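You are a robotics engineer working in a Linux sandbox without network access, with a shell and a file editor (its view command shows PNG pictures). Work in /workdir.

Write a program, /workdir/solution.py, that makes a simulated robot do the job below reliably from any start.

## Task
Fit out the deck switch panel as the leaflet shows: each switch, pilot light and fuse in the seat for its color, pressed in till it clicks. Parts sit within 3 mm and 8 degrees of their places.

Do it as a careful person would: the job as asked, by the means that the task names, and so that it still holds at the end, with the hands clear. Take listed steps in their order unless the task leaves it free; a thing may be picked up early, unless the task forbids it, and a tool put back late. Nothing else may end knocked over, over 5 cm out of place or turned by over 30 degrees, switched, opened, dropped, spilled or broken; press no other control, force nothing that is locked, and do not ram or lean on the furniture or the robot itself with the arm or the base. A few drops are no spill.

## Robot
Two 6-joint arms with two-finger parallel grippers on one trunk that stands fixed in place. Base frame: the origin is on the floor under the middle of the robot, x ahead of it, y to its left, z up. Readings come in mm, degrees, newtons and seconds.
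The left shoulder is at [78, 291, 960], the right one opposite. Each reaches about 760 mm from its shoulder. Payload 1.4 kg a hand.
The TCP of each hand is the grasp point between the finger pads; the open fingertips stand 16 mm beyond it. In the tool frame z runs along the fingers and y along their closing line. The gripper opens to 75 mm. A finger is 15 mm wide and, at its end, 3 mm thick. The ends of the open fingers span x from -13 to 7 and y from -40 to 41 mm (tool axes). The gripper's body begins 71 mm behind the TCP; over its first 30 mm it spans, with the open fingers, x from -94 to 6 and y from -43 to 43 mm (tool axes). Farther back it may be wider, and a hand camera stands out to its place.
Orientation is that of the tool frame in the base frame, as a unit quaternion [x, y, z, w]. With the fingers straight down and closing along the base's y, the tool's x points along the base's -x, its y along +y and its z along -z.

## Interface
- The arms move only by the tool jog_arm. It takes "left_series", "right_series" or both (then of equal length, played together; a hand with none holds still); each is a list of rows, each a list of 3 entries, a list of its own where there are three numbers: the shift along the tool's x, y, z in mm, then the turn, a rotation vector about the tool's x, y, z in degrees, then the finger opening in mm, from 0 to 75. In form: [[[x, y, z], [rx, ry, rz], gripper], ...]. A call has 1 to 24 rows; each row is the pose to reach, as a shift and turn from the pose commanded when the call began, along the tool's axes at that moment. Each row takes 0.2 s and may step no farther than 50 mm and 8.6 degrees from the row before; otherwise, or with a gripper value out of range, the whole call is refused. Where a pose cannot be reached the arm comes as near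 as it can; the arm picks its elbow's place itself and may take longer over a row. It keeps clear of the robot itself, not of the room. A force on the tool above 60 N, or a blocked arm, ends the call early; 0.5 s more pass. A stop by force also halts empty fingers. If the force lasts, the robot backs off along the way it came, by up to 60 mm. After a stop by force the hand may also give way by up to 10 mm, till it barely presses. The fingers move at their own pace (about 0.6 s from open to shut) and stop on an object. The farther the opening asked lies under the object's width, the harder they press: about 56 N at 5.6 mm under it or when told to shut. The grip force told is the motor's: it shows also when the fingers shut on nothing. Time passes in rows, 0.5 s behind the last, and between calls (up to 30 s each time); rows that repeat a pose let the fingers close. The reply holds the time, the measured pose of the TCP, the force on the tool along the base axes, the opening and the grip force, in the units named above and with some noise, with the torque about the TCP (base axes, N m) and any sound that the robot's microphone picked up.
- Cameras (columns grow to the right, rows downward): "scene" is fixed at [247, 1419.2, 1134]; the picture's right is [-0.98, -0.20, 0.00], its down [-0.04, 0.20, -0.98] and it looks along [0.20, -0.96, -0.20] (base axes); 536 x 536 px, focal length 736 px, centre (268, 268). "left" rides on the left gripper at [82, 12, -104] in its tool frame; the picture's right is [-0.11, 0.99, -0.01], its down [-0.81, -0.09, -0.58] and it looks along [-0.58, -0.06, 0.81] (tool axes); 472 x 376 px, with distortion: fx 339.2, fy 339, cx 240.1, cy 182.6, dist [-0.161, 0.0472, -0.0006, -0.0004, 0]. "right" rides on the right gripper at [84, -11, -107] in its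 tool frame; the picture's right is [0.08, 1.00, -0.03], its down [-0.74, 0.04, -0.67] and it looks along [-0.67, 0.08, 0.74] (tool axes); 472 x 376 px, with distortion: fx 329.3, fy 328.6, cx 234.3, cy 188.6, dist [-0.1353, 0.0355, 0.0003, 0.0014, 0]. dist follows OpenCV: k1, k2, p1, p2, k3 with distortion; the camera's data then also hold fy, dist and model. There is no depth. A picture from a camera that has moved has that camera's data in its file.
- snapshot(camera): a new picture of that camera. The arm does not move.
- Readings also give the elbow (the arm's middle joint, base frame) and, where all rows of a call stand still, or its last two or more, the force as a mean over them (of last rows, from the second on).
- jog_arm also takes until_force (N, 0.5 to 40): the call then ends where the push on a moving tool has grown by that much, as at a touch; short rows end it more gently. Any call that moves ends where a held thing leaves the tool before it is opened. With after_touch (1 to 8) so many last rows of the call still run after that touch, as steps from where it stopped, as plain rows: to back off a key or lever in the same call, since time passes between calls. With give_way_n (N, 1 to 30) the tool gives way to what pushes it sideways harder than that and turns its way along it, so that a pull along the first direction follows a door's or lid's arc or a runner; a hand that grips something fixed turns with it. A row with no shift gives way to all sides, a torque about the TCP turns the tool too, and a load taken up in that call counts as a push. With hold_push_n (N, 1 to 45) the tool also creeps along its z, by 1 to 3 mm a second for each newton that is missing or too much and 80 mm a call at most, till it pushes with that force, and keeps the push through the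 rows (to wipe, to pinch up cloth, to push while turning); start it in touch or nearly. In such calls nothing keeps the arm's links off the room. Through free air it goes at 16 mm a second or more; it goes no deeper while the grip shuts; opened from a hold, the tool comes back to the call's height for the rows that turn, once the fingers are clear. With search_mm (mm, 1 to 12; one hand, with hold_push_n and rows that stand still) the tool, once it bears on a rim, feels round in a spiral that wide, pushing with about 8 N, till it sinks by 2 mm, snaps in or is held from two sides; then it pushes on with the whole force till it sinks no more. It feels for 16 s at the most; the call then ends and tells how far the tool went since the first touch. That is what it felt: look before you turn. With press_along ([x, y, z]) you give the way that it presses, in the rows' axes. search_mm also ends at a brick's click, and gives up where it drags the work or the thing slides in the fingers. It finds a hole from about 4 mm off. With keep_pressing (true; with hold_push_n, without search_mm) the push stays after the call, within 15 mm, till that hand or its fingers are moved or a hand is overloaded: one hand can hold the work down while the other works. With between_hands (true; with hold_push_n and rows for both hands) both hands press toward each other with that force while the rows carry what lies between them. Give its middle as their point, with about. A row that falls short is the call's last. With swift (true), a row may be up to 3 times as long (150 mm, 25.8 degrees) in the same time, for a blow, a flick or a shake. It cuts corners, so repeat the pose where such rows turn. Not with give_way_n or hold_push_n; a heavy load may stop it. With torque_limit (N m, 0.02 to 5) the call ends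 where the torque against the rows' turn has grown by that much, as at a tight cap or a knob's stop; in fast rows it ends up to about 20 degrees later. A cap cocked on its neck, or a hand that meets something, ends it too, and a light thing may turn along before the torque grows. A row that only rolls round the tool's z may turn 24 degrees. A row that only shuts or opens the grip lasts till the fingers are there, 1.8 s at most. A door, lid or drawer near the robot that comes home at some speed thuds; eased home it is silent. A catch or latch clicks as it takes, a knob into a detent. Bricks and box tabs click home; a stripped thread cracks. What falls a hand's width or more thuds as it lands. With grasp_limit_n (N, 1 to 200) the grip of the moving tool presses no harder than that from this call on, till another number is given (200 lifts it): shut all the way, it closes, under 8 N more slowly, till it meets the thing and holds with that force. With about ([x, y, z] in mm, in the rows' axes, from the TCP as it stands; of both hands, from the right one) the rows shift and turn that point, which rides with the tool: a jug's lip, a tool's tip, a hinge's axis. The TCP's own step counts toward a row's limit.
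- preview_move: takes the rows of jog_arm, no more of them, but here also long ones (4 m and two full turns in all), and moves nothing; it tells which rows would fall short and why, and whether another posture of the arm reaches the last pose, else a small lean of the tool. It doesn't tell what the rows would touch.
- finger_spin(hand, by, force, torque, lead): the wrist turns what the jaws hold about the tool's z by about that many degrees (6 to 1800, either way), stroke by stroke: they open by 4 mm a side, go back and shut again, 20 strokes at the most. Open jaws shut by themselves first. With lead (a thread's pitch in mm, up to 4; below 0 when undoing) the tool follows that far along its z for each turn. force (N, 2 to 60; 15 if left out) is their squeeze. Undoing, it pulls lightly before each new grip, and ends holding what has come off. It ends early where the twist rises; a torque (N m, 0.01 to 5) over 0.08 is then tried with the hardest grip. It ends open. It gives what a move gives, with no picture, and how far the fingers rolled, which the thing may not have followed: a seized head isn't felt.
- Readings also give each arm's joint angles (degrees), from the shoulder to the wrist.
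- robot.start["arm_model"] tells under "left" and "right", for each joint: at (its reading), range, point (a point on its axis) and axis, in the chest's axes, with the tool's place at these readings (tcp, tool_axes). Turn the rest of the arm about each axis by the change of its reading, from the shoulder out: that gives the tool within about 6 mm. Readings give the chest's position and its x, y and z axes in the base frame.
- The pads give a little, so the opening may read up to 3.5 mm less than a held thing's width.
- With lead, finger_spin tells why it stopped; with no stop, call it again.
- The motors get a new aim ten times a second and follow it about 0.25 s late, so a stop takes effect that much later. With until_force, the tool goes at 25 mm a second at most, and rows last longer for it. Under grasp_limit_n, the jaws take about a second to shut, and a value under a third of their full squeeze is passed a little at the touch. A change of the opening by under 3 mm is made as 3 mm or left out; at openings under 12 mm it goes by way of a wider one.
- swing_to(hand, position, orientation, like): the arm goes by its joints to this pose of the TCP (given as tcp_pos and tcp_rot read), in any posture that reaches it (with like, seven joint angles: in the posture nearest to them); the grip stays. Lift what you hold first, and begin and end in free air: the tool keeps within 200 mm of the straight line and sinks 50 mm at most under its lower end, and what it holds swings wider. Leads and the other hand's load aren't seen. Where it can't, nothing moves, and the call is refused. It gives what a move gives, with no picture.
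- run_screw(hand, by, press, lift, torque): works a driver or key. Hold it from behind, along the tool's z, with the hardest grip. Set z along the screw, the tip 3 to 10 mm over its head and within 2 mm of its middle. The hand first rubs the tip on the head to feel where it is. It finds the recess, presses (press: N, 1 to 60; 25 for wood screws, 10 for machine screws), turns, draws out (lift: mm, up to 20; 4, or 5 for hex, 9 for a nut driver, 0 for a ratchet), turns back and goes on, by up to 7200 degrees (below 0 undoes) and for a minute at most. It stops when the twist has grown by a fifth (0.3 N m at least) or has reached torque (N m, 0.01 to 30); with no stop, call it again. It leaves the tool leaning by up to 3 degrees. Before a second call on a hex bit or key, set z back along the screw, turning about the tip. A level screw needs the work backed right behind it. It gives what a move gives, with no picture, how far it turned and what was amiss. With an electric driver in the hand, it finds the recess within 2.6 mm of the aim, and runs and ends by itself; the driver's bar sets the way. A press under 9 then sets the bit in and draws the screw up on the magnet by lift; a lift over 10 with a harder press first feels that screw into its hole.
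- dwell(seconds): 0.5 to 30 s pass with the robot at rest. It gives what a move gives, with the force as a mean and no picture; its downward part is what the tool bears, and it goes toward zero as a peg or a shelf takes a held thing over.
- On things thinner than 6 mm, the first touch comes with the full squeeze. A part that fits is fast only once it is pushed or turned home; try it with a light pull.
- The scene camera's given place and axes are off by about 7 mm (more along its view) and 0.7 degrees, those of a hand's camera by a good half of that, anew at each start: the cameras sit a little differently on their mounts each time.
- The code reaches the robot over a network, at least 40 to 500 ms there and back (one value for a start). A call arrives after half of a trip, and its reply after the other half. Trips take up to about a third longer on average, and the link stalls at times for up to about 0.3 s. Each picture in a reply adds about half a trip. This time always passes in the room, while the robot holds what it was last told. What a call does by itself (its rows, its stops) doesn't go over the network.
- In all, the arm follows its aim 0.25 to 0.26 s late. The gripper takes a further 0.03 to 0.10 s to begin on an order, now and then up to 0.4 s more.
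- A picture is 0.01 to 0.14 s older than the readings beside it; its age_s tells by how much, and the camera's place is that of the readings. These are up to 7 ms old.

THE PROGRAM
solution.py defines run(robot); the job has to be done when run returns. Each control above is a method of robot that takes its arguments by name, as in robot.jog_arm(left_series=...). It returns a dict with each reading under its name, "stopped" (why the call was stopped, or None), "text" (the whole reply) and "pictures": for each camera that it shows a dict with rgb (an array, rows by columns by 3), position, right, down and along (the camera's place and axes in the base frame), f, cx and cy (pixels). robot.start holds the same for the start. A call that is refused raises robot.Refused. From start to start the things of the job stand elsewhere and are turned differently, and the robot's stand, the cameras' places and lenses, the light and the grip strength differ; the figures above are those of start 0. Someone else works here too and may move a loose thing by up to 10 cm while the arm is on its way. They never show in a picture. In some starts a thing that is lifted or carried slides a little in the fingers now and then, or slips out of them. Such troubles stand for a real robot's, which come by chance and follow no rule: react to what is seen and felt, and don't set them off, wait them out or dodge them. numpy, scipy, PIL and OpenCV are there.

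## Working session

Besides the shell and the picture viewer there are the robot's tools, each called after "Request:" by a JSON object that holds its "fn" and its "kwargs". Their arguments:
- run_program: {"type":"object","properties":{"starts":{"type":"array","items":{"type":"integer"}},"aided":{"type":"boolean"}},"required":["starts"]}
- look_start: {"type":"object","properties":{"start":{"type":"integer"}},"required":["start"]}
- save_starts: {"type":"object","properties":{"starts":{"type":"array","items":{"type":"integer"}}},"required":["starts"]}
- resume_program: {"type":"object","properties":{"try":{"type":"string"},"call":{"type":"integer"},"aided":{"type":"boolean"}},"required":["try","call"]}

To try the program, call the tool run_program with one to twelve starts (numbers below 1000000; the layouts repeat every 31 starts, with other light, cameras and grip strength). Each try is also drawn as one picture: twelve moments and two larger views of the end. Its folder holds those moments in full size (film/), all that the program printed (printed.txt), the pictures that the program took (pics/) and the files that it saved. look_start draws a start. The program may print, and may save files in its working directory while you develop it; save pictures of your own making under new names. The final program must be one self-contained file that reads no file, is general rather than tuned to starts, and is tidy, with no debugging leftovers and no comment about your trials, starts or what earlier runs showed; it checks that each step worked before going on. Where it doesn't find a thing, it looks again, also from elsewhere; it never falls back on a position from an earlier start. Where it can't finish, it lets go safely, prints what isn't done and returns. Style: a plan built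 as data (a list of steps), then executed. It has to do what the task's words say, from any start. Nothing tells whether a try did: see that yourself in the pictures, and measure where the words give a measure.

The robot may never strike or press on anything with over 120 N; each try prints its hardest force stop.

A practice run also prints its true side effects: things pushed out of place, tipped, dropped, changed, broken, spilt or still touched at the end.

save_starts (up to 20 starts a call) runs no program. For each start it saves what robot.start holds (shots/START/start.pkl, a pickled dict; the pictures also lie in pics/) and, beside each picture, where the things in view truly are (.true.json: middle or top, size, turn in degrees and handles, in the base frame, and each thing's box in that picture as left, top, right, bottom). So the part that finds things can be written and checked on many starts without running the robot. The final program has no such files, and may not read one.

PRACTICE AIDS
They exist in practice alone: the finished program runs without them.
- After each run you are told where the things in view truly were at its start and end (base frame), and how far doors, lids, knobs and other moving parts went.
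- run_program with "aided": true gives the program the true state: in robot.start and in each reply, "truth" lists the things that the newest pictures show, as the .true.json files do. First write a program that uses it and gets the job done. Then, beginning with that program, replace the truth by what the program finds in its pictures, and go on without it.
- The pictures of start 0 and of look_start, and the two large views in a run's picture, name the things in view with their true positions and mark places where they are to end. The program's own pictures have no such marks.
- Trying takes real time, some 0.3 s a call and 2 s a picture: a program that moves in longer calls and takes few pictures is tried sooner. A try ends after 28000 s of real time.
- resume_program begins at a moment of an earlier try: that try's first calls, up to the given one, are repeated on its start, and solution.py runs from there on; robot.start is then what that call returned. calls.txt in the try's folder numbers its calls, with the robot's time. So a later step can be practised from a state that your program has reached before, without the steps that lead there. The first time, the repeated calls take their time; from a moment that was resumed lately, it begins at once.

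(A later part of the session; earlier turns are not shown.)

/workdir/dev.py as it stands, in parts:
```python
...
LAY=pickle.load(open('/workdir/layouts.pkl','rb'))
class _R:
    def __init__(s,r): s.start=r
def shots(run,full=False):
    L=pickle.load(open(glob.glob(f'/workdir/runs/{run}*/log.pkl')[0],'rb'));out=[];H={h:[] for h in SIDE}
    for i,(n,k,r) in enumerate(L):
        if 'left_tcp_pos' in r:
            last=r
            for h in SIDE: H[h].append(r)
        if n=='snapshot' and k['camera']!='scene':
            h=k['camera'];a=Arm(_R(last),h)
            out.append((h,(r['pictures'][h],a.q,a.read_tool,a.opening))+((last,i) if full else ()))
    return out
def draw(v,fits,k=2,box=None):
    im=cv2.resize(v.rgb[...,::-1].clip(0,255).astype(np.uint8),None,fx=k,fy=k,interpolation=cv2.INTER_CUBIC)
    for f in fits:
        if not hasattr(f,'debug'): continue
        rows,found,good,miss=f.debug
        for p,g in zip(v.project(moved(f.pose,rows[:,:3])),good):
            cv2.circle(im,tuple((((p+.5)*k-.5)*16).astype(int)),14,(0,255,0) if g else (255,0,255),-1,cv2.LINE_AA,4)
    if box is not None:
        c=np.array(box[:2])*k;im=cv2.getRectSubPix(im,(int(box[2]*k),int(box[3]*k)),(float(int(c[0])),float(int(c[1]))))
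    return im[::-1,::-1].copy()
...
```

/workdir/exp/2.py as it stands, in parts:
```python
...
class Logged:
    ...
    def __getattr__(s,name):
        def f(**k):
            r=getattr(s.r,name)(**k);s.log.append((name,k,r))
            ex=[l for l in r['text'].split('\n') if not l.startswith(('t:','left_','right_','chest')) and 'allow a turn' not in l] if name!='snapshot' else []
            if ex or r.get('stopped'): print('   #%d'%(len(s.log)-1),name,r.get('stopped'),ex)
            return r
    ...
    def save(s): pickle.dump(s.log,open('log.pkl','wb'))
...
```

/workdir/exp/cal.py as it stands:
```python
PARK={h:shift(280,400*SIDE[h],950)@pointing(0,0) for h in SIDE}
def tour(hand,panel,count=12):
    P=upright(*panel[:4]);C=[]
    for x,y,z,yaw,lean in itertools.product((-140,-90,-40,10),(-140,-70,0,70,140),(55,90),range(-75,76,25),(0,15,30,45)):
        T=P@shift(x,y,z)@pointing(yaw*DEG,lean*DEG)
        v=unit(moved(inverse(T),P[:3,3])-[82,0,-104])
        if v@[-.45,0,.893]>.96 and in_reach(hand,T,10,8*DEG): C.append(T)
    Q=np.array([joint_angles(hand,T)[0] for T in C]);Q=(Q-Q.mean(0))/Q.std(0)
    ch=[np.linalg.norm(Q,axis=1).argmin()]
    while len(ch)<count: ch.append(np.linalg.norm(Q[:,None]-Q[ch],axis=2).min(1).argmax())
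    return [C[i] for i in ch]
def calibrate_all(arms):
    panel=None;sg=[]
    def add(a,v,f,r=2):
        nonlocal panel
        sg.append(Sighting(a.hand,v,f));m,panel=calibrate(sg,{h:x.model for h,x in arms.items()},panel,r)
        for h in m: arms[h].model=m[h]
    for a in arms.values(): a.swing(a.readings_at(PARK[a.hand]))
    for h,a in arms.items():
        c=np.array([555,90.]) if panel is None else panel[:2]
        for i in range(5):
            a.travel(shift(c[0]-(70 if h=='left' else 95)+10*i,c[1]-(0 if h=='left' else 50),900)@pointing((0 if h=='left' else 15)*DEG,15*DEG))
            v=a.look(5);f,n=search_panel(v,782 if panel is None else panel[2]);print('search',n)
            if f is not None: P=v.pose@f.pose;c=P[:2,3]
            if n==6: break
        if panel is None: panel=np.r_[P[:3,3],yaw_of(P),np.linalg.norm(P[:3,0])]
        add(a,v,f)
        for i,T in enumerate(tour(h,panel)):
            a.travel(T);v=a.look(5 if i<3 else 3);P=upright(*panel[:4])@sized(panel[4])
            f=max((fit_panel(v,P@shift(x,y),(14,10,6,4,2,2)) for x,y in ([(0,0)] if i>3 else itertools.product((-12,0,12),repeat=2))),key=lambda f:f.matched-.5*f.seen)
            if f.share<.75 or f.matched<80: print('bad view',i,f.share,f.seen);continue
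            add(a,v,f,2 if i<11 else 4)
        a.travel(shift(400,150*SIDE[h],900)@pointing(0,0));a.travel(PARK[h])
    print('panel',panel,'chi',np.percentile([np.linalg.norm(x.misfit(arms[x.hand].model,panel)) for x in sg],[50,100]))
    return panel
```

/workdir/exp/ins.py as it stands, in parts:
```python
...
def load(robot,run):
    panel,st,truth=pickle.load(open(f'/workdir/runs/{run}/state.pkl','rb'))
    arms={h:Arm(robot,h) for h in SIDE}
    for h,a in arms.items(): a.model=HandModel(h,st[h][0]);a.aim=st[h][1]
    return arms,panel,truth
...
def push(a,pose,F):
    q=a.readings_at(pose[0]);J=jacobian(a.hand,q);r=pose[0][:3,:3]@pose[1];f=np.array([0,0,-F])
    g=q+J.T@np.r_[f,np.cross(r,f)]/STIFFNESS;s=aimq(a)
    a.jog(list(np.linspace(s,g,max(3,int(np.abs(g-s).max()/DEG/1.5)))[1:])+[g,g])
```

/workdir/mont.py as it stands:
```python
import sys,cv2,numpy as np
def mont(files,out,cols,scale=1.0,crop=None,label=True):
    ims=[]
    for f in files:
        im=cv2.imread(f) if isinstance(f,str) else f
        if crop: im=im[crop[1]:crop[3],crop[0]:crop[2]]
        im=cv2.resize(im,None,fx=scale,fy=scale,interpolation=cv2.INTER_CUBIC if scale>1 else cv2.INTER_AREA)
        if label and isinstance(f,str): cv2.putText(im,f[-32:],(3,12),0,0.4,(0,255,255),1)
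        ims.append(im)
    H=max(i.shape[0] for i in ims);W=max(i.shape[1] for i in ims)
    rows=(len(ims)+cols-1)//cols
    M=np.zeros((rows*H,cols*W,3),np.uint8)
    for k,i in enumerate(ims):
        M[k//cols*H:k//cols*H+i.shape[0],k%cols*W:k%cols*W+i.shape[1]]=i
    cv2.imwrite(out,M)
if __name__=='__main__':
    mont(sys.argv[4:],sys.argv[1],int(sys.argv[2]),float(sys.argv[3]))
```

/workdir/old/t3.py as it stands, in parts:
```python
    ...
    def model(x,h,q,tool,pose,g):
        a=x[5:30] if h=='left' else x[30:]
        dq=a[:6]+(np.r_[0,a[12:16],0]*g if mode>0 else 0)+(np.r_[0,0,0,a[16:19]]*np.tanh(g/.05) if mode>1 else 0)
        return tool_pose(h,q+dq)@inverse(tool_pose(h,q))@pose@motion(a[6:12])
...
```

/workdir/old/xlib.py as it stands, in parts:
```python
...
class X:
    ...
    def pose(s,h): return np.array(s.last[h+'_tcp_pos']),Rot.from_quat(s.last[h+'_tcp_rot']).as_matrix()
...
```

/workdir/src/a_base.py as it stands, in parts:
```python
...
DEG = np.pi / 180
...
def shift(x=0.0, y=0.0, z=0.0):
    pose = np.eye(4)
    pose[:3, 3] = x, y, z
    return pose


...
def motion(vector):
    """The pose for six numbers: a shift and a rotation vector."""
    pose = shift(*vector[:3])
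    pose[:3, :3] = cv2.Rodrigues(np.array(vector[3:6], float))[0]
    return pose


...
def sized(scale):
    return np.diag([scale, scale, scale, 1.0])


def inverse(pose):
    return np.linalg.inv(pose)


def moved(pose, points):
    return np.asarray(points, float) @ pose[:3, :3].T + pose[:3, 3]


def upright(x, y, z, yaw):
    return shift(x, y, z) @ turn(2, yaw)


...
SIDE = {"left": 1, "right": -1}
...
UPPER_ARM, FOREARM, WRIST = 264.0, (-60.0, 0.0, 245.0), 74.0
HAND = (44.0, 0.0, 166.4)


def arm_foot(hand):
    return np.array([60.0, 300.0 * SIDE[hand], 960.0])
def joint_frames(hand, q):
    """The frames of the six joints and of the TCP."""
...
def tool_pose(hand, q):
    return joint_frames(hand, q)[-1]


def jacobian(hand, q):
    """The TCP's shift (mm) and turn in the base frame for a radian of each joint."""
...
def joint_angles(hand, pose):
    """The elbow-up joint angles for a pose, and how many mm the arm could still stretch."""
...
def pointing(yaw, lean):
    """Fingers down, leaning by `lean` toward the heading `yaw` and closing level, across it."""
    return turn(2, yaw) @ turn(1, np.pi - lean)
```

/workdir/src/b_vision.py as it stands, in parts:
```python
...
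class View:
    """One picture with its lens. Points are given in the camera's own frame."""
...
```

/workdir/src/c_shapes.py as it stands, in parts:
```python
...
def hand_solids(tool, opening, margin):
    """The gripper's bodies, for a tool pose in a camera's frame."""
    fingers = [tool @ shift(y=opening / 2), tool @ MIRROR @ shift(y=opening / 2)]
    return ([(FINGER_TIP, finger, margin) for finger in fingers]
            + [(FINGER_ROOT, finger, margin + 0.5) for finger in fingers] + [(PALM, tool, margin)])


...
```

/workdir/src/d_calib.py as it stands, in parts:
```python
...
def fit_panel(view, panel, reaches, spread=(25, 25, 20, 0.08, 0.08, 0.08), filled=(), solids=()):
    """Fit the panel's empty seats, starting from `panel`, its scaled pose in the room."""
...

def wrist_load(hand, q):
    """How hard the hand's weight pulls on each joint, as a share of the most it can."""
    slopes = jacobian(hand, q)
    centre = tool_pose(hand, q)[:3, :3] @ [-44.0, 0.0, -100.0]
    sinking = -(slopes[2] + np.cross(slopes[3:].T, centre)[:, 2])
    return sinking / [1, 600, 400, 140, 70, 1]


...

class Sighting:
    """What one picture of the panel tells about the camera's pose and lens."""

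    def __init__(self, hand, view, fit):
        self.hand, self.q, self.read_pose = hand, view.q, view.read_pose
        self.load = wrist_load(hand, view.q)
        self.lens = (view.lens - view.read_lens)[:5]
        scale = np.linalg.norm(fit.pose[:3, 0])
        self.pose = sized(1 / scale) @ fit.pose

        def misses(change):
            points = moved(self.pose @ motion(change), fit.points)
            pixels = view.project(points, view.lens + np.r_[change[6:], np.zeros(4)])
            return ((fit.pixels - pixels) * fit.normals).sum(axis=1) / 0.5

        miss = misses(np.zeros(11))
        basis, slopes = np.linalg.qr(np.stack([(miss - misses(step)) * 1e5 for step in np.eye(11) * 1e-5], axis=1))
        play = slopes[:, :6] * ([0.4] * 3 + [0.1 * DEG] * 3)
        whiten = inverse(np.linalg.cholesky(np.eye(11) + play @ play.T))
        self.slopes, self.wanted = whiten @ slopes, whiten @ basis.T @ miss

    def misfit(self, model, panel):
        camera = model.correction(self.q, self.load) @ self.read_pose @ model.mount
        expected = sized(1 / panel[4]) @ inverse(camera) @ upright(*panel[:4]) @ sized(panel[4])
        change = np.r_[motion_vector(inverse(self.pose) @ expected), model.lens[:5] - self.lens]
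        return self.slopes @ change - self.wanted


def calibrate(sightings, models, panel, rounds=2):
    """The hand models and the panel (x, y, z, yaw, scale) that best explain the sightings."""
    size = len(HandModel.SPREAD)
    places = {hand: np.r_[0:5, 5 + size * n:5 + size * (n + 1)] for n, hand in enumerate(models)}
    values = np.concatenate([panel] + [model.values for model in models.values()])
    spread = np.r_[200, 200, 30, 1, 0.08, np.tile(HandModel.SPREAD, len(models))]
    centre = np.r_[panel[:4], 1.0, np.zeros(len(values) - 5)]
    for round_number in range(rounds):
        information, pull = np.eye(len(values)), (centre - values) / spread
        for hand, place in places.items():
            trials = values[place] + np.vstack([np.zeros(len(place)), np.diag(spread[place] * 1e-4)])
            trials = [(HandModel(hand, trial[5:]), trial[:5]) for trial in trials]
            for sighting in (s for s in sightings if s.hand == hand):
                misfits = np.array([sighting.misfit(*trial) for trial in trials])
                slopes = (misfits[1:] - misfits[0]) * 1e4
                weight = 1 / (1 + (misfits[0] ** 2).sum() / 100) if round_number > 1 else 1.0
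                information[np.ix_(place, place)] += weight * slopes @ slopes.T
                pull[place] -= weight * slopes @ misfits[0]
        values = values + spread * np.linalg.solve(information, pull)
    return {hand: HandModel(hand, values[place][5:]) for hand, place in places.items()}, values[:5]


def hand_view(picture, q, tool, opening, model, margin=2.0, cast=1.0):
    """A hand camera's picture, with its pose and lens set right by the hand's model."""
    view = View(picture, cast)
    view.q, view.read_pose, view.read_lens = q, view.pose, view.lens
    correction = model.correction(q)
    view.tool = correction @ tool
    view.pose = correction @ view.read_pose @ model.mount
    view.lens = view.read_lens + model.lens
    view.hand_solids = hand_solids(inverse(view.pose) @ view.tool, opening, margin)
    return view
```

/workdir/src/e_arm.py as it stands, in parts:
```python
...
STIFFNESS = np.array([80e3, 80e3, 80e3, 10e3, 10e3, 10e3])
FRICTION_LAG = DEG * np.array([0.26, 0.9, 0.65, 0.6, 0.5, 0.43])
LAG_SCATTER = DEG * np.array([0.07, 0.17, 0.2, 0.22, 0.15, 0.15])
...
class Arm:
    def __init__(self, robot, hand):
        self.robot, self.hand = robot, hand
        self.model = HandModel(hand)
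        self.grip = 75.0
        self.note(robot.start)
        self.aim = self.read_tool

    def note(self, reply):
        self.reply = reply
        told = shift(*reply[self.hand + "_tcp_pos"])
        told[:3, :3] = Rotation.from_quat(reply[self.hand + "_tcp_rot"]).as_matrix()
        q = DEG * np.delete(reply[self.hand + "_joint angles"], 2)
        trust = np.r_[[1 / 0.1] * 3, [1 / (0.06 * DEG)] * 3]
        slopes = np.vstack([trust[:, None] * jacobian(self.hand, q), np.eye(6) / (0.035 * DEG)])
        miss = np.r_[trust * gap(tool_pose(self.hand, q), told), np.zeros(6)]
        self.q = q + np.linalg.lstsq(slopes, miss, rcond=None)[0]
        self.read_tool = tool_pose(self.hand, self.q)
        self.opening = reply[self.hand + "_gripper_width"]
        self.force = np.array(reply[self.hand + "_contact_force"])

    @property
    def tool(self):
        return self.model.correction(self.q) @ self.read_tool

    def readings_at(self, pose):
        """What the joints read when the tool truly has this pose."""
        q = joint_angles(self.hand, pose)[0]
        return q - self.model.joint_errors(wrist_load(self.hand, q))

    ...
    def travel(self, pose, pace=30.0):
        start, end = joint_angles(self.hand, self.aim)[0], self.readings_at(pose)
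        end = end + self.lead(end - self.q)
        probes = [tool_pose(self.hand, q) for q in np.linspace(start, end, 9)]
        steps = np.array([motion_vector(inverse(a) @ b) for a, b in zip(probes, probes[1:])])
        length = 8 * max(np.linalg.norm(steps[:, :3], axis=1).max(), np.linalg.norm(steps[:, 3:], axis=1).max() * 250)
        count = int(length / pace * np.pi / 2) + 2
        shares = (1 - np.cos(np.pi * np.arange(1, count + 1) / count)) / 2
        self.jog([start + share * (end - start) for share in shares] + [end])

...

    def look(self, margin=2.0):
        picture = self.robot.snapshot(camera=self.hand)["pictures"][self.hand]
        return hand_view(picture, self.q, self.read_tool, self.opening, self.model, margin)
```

```bash
cd /workdir && python - <<'E'
s=open('src/d_calib.py').read()
a=s.index('def wrist_load');b=s.index('class Sighting')
s=s[:a]+'''def joint_loads(hand, q, play=0.0):
    """Where the first joint stands in its play (-1 to 1), and the arm's weight on the others in N m."""
    frames = joint_frames(hand, q)
    axes = jacobian(hand, q)[3:].T
    loads = np.zeros(6)
    for link, weight, centre in LINK_WEIGHTS:
        for joint in range(1, link + 1):
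            lever = moved(frames[link], centre) - frames[joint][:3, 3]
            loads[joint] += weight * (axes[joint, 1] * lever[0] - axes[joint, 0] * lever[1]) / 1000
    return np.r_[play, loads[1:]]


class HandModel:
    """What the readings leave out: joint offsets, play, sag, and the errors of the camera's data."""

    USUAL = np.r_[np.zeros(6), DEG * np.array([0.15, 0.07, 0.07, 0.15, 0.3]), np.zeros(14)]
    SPREAD = np.r_[DEG * np.array([0.5, 0.7, 0.7, 2.5, 2, 2.5, 0.06, 0.03, 0.03, 0.15, 0.3]),
                   [3.5] * 3, [0.4 * DEG] * 3, 3, 3, 2, 2, 0.004, [3.0] * 3]

    def __init__(self, hand, values=USUAL):
        self.hand, self.values = hand, values
        self.offsets, self.give = values[:6], np.r_[values[6:11], 0]
        self.mount = motion(values[11:17])
        self.lens = np.r_[values[17:22], np.zeros(4)]
        drift = tool_pose(hand, USUAL_POSTURE + self.offsets) - tool_pose(hand, USUAL_POSTURE)
        self.foot = shift(*(values[22:] - drift[:3, 3]))

    def correction(self, q, loads):
        """The motion that takes the hand from where it is read to where it is."""
        true = self.foot @ tool_pose(self.hand, q + self.offsets + self.give * loads)
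        return true @ inverse(tool_pose(self.hand, q))

    def readings_at(self, pose):
        """What the joints read when the tool truly has this pose."""
        q = joint_angles(self.hand, inverse(self.foot) @ pose)[0]
        return q - self.offsets - self.give * joint_loads(self.hand, q - self.offsets)


'''+s[b:]
s=s.replace('''        self.load = wrist_load(hand, view.q)
''','''        self.loads = view.loads
''').replace('self.q, self.load)','self.q, self.loads)')
s=s.replace('1.0, np.zeros(len(values) - 5)]','1.0, np.tile(HandModel.USUAL, len(models))]')
a=s.index('def hand_view');s=s[:a]
open('src/d_calib.py','w').write(s)
s=open('src/a_base.py').read()
s=s.replace('''HAND = (44.0, 0.0, 166.4)
''','''HAND = (44.0, 0.0, 166.4)
LINK_WEIGHTS = ((1, 12.2, (0, 0, 132)), (2, 8.4, (-54, 0, 121)), (3, 4.5, (0, 0, 60)), (4, 9.5, (0, 0, 66)))
USUAL_POSTURE = DEG * np.array([0, 40, 90, 45, 90, 0])
''')
open('src/a_base.py','w').write(s)
s=open('src/e_arm.py').read()
s=s.replace('''        self.grip = 75.0
''','''        self.grip, self.cast, self.play, self.q = 75.0, 1.0, 0.0, None
''')
s=s.replace('''        self.q = q + np.linalg.lstsq(slopes, miss, rcond=None)[0]
''','''        q = q + np.linalg.lstsq(slopes, miss, rcond=None)[0]
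        if self.q is not None:
            self.play = np.clip(self.play - (q[0] - self.q[0]) / max(self.model.give[0], 0.02 * DEG), -1, 1)
        self.q, self.loads = q, joint_loads(self.hand, q, self.play)
''')
s=s.replace('self.model.correction(self.q) @','self.model.correction(self.q, self.loads) @')
a=s.index('    def readings_at');b=s.index('    def jog');s=s[:a]+s[b:]
s=s.replace('self.readings_at','self.model.readings_at')
a=s.index('    def look');s=s[:a]+'''    def look(self, margin=2.0):
        """A picture from the hand's camera, with its pose and lens set right by the hand's model."""
        view = View(self.robot.snapshot(camera=self.hand)["pictures"][self.hand], self.cast)
        view.q, view.loads, view.read_pose, view.read_lens = self.q, self.loads, view.pose, view.lens
        view.tool = self.tool
        view.pose = self.model.correction(self.q, self.loads) @ view.read_pose @ self.model.mount
        view.lens = view.read_lens + self.model.lens
        view.hand_solids = hand_solids(inverse(view.pose) @ view.tool, self.opening, margin)
        return view


'''
s=s.replace('np.array([0.26, 0.9,','np.array([0.42, 0.9,')
open('src/e_arm.py','w').write(s)
s=open('dev.py').read()
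a=s.index('class _R');b=s.index('def draw')
s=s[:a]+'''class _R:
    def __init__(s,r): s.start=r
    def snapshot(s,camera): return s.start
import copy
def shots(run,log='log.pkl'):
    L=pickle.load(open(glob.glob(f'/workdir/runs/{run}*/{log}')[0],'rb'));out=[];A={h:Arm(_R(L[0][2]),h) for h in SIDE}
    for i,(n,k,r) in enumerate(L):
        for h in SIDE:
            if h+'_series' in k or k.get('hand')==h: A[h].note(r)
        if n=='snapshot' and k['camera']!='scene':
            a=copy.copy(A[k['camera']]);a.robot=_R(r);a.i=i;out.append(a)
    return out
def see(a,model=None,margin=2.,cast=1.):
    if model is not None: a.model=model if isinstance(model,HandModel) else HandModel(a.hand,model)
    a.cast=cast;return a.look(margin)
'''+s[b:]
open('dev.py','w').write(s)
for f in('exp/cal.py','exp/ins.py'):
    s=open(f).read().replace('a.readings_at','a.model.readings_at').replace('count=12','count=18').replace('(55,90)','(45,80)').replace('2 if i<11 else 4','2 if i<17 else 4');open(f,'w').write(s)
s=open('exp/common.py').read().replace("'chest'))","'chest','stops so far','stopped in'))");open('exp/common.py','w').write(s)
E
cat exp/common.py exp/cal.py > exp/2.py; cat >> exp/2.py <<'E'
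def run(robot):
    robot=Logged(robot)
    try:
        arms={h:Arm(robot,h) for h in SIDE};panel=calibrate_all(arms);P=upright(*panel[:4])
        a=arms['left']
        for p,yaw,lean in (((330,200,930),0,0),((330,400,930),0,0),((470,450,900),0,10),((470,330,900),0,10),((480,230,880),0,25),((*(panel[:2]+[-50,70]),850),0,18),((*(panel[:2]+[-50,0]),850),0,18)):
            a.travel(shift(*p)@pointing(yaw*DEG,lean*DEG));a.look()
        a.travel(shift(400,150,900)@pointing(0,0));a.travel(PARK['left']);a=arms['right']
        for p,yaw,lean in (((380,-300,920),0,0),((380,-200,920),0,0),((490,-200,890),0,8),((490,-300,890),0,8)):
            a.travel(shift(*p)@pointing(yaw*DEG,lean*DEG));a.look()
        a.travel(PARK['right'])
        pickle.dump((panel,{h:(a.model.values,a.aim) for h,a in arms.items()},robot.start.get('truth')),open('state.pkl','wb'))
        print('calls',len(robot.log)-1)
    finally:
        robot.save()
E
python build.py exp/2.py
```

```text
890 lines
```

Request:
{"fn": "run_program", "kwargs": {"starts": [5,2,8], "aided": true}}

```text
start 5: the program ran to its end; ended at 242 s after 117 calls; force stops 0; side effects: none; picture: runs/014_start5/film.png
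truly, at the start (base frame, mm): rocker switch middle [335.0, 312.0, 760.0], turned 57.0 degrees; pilot light middle [423.0, -326.0, 762.0], turned -153.0 degrees; fuse middle [539.0, -176.0, 766.0], turned -60.0 degrees; rocker switch middle [353.0, 151.0, 760.0], turned 80.0 degrees; pilot light middle [387.0, -264.0, 762.0], turned 177.0 degrees; fuse middle [611.0, -299.0, 766.0], turned 120.0 degrees; rocker switch middle [497.0, 363.0, 760.0], turned -115.0 degrees; pilot light middle [432.0, -238.0, 762.0], turned 0.0 degrees; fuse middle [530.0, -264.0, 766.0], turned -60.0 degrees; rocker switch middle [584.0, 391.0, 760.0], turned -68.0 degrees; pilot light middle [504.0, -361.0, 762.0], turned -34.0 degrees; fuse middle [566.0, -325.0, 766.0], turned 120.0 degrees; pilot light middle [468.0, -299.0, 762.0], turned -17.0 degrees; fuse middle [494.0, -202.0, 766.0], turned 120.0 degrees; rocker switch middle [596.0, 468.0, 760.0], turned -117.0 degrees; pilot light middle [458.0, -387.0, 762.0], turned -22.0 degrees
truly, at the end (base frame, mm): rocker switch middle [335.0, 312.0, 760.0], turned 57.0 degrees; pilot light middle [423.0, -326.0, 762.0], turned -153.0 degrees; fuse middle [539.0, -176.0, 766.0], turned -60.0 degrees; rocker switch middle [353.0, 151.0, 760.0], turned 80.0 degrees; pilot light middle [387.0, -264.0, 762.0], turned 177.0 degrees; fuse middle [611.0, -299.0, 766.0], turned 120.0 degrees; rocker switch middle [497.0, 363.0, 760.0], turned -115.0 degrees; pilot light middle [432.0, -238.0, 762.0], turned 0.0 degrees; fuse middle [530.0, -264.0, 766.0], turned -60.0 degrees; rocker switch middle [584.0, 391.0, 760.0], turned -68.0 degrees; pilot light middle [504.0, -361.0, 762.0], turned -34.0 degrees; fuse middle [566.0, -325.0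, 766.0], turned 120.0 degrees; rocker switch middle [606.0, 305.0, 760.0], turned -95.0 degrees; pilot light middle [468.0, -299.0, 762.0], turned -17.0 degrees; fuse middle [494.0, -202.0, 766.0], turned 120.0 degrees; rocker switch middle [596.0, 468.0, 760.0], turned -117.0 degrees
search 6
bad view 8 0.6764705882352942 68
search 6
panel [548.86  56.7  783.14   0.     0.96] chi [ 3.58 35.5 ]
calls 117

start 2: the program ran to its end; ended at 275 s after 117 calls; force stops 0; side effects: none; picture: runs/014_start2/film.png
truly, at the start (base frame, mm): rocker switch middle [415.0, 288.0, 762.0], turned -64.0 degrees; pilot light middle [456.0, -217.0, 764.0], turned 17.0 degrees; fuse middle [574.0, -133.0, 768.0], turned 96.0 degrees; rocker switch middle [340.0, 400.0, 762.0], turned 132.0 degrees; pilot light middle [402.0, -223.0, 764.0], turned -10.0 degrees; fuse middle [521.0, -138.0, 768.0], turned -84.0 degrees; rocker switch middle [499.0, 516.0, 762.0], turned 62.0 degrees; pilot light middle [410.0, -295.0, 764.0], turned -64.0 degrees; fuse middle [588.0, -277.0, 768.0], turned 96.0 degrees; rocker switch middle [444.0, 453.0, 762.0], turned -106.0 degrees; pilot light middle [395.0, -150.0, 764.0], turned -97.0 degrees; fuse middle [528.0, -210.0, 768.0], turned 96.0 degrees; rocker switch middle [553.0, 434.0, 762.0], turned -75.0 degrees; pilot light middle [463.0, -290.0, 764.0], turned -125.0 degrees; fuse middle [581.0, -205.0, 768.0], turned -84.0 degrees; rocker switch middle [487.0, 291.0, 762.0], turned -116.0 degrees
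truly, at the end (base frame, mm): rocker switch middle [415.0, 288.0, 762.0], turned -64.0 degrees; pilot light middle [456.0, -217.0, 764.0], turned 17.0 degrees; fuse middle [574.0, -133.0, 768.0], turned 96.0 degrees; rocker switch middle [340.0, 400.0, 762.0], turned 132.0 degrees; pilot light middle [402.0, -223.0, 764.0], turned -10.0 degrees; fuse middle [521.0, -138.0, 768.0], turned -84.0 degrees; rocker switch middle [499.0, 516.0, 762.0], turned 62.0 degrees; pilot light middle [410.0, -295.0, 764.0], turned -64.0 degrees; fuse middle [588.0, -277.0, 768.0], turned 96.0 degrees; rocker switch middle [444.0, 453.0, 762.0], turned -106.0 degrees; pilot light middle [395.0, -150.0, 764.0], turned -97.0 degrees; fuse middle [528.0, -210.0, 768.0], turned 96.0 degrees; rocker switch middle [553.0, 434.0, 762.0], turned -75.0 degrees; pilot light middle [463.0, -290.0, 764.0], turned -125.0 degrees; fuse middle [581.0, -205.0, 768.0], turned -84.0 degrees; rocker switch middle [487.0, 291.0, 762.0], turned -116.0 degrees
search 6
search 6
panel [565.19 102.69 783.9    0.08   0.97] chi [ 3.42 12.73]
calls 117

start 8: the program ran to its end; ended at 247 s after 114 calls; force stops 0; side effects: none; picture: runs/014_start8/film.png
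truly, at the start (base frame, mm): rocker switch middle [497.0, 521.0, 751.0], turned 62.0 degrees; pilot light middle [493.0, -173.0, 753.0], turned 32.0 degrees; fuse middle [700.0, -278.0, 757.0], turned 106.0 degrees; rocker switch middle [403.0, 482.0, 751.0], turned -80.0 degrees; pilot light middle [524.0, -316.0, 753.0], turned 81.0 degrees; fuse middle [632.0, -218.0, 757.0], turned -82.0 degrees; rocker switch middle [483.0, 318.0, 751.0], turned 127.0 degrees; pilot light middle [561.0, -233.0, 753.0], turned -163.0 degrees; fuse middle [670.0, -135.0, 757.0], turned 102.0 degrees; rocker switch middle [348.0, 269.0, 751.0], turned -71.0 degrees; pilot light middle [508.0, -245.0, 753.0], turned 68.0 degrees; fuse middle [685.0, -207.0, 757.0], turned -78.0 degrees; rocker switch middle [336.0, 210.0, 751.0], turned -77.0 degrees; pilot light middle [545.0, -162.0, 753.0], turned 67.0 degrees; fuse middle [617.0, -146.0, 757.0], turned -82.0 degrees; rocker switch middle [528.0, 465.0, 751.0], turned -105.0 degrees
truly, at the end (base frame, mm): rocker switch middle [497.0, 521.0, 751.0], turned 62.0 degrees; pilot light middle [493.0, -173.0, 753.0], turned 32.0 degrees; fuse middle [700.0, -278.0, 757.0], turned 106.0 degrees; rocker switch middle [403.0, 482.0, 751.0], turned -80.0 degrees; pilot light middle [524.0, -316.0, 753.0], turned 81.0 degrees; fuse middle [632.0, -218.0, 757.0], turned -82.0 degrees; rocker switch middle [483.0, 318.0, 751.0], turned 127.0 degrees; pilot light middle [561.0, -233.0, 753.0], turned -163.0 degrees; fuse middle [670.0, -135.0, 757.0], turned 102.0 degrees; pilot light middle [508.0, -245.0, 753.0], turned 68.0 degrees; fuse middle [685.0, -207.0, 757.0], turned -78.0 degrees; pilot light middle [545.0, -162.0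, 753.0], turned 67.0 degrees; fuse middle [617.0, -146.0, 757.0], turned -82.0 degrees; rocker switch middle [528.0, 465.0, 751.0], turned -105.0 degrees; pilot light middle [576.0, -305.0, 753.0], turned 116.0 degrees; fuse middle [648.0, -290.0, 757.0], turned -78.0 degrees
search 6
search 6
panel [560.94 113.92 774.16   0.07   0.98] chi [ 3.54 12.47]
calls 114
```

```bash
cd /workdir && cat > t19.py <<'E'
exec(open('dev.py').read())
ims=[];SG={}
for s in(5,2,8):
    run=f'014_start{s}';panel,st,_=pickle.load(open(f'runs/{run}/state.pkl','rb'));A=shots(run)[:38];m={h:HandModel(h,st[h][0]) for h in SIDE};sg=[]
    for a in A:
        v=see(a,m[a.hand],3);f=fit_panel(v,upright(*panel[:4])@sized(panel[4]),(6,4,2,2))
        if f.matched>60 and f.share>.7: x=Sighting(a.hand,v,f);x.n=f.matched;x.i=a.i;x.share=f.share;sg.append((x,v,f))
        else: print('bad',a.i,f.matched,f.seen);ims.append(draw(v,[f],1))
    m,p=calibrate([x[0] for x in sg],m,panel,4);SG[s]=([x[0] for x in sg],p)
    print(s,p,'H %.1f'%((p[2]-LAY[s]['zt'])/p[4]),np.array([np.linalg.norm(x.misfit(m[x.hand],p)) for x,_,_ in sg]).round(0).astype(int))
    for x,v,f in sg:
        if np.linalg.norm(x.misfit(m[x.hand],p))>7: ims.append(draw(v,[f],1));print('  out',x.i,x.n,x.q/DEG,x.loads)
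    for h in SIDE: a=m[h].values;print('    ',a[:11]/DEG,a[11:14],a[14:17]/DEG,a[17:21],a[22:])
mont(ims,'v/a.png',4,.8);pickle.dump(SG,open('sg.pkl','wb'))
E
python t19.py
```

```text
bad 28 49 49
bad 30 119 255
bad 32 112 279
bad 58 179 415
5 [548.84  57.02 783.37   0.     0.96] H 41.2 [3 3 6 3 3 2 3 5 5 8 2 5 3 2 3 4 2 3 4 3 5 4 5 3 3 3 3 2 2 2 3 4 3 4]
  out 34 341 [ 39.77  61.47  49.19  53.6  114.58  60.01] [-1.   11.65  5.04  0.42 -0.25  0.  ]
     [ 0.18 -0.46 -0.51  3.19  1.77 -0.02  0.13  0.06  0.05  0.38  0.2 ] [-1.64  2.26 -4.04] [0.16 0.48 0.39] [ 0.09  0.2  -0.46 -0.31] [-1.2   1.24 -0.15]
     [-0.17 -0.43  0.28 -2.25 -1.51  0.22  0.13  0.05  0.07  0.1   0.46] [-2.41 -0.88 -6.52] [-0.04 -0.26 -0.14] [ 0.41 -0.67 -0.93  0.48] [ 1.2  -1.24  0.15]
2 [565.03 102.74 783.91   0.08   0.97] H 39.1 [ 3  2  6  3  3  7  3  7  3  1  4  3  5  2  9  3  3  2  5 10  3 13  2  4  3  6 10  3  3  4  3  6  5  5  2  3  5  2]
  out 39 457 [ 51.61  53.81  57.21  60.91 134.2   76.39] [-1.   10.89  4.81  0.2  -0.43  0.  ]
  out 53 400 [40.87 67.11 17.   81.59 96.78 25.12] [-1.   11.62  4.68  0.39 -0.07  0.  ]
  out 57 478 [ 19.17  70.51  24.2   60.9   52.12 -51.48] [ 1.   12.24  5.14  0.61  0.35  0.  ]
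  out 68 345 [38.32 75.5  25.1  36.4  96.    5.39] [ 1.   12.98  5.7   1.09 -0.05  0.  ]
     [ 0.19 -0.38  0.02 -0.97  0.18  0.57  0.13  0.05  0.06  0.32  0.24] [-2.46  0.3  -0.85] [-0.09 -0.22 -0.09] [-0.13 -0.22 -0.53 -0.19] [ 0.15  0.66 -0.92]
     [ 0.24 -0.49  0.47 -2.79  0.21  0.59  0.12  0.07  0.05  0.19  0.41] [-4.28 -0.4  -5.19] [ 0.33 -0.59 -0.27] [ 0.36 -1.49 -1.19  1.2 ] [-0.15 -0.66  0.92]
8 [560.93 113.91 774.11   0.07   0.98] H 40.0 [ 3  2  4  3  2  3  6  3  6  4  2  2  2  3  4  4  3 12  2  5  5  3  6  4  3  8  5  3  4  3  3  4  5  4  3  5  2  5]
  out 43 381 [  7.89  40.45  96.2   18.48  55.01 -29.11] [1.   9.5  4.62 0.63 0.33 0.  ]
  out 63 387 [ 48.72  37.18 101.04   6.03 118.1   38.21] [-1.    9.37  4.82  0.89 -0.24  0.  ]
     [ 0.24 -0.63  0.67 -0.2   0.94  1.63  0.15  0.04  0.05  0.28  0.16] [-0.46  1.01 -0.78] [ 0.05 -0.13 -0.12] [ 0.13  0.15 -0.34  0.16] [0.54 0.48 0.38]
     [ 0.4  -0.83  0.24  0.26  1.82 -3.31  0.12  0.06  0.05  0.18  0.3 ] [-0.89 -0.45 -7.9 ] [-0.53 -0.05 -0.1 ] [ 0.5  -2.48 -1.75  1.51] [-0.54 -0.48 -0.38]
```

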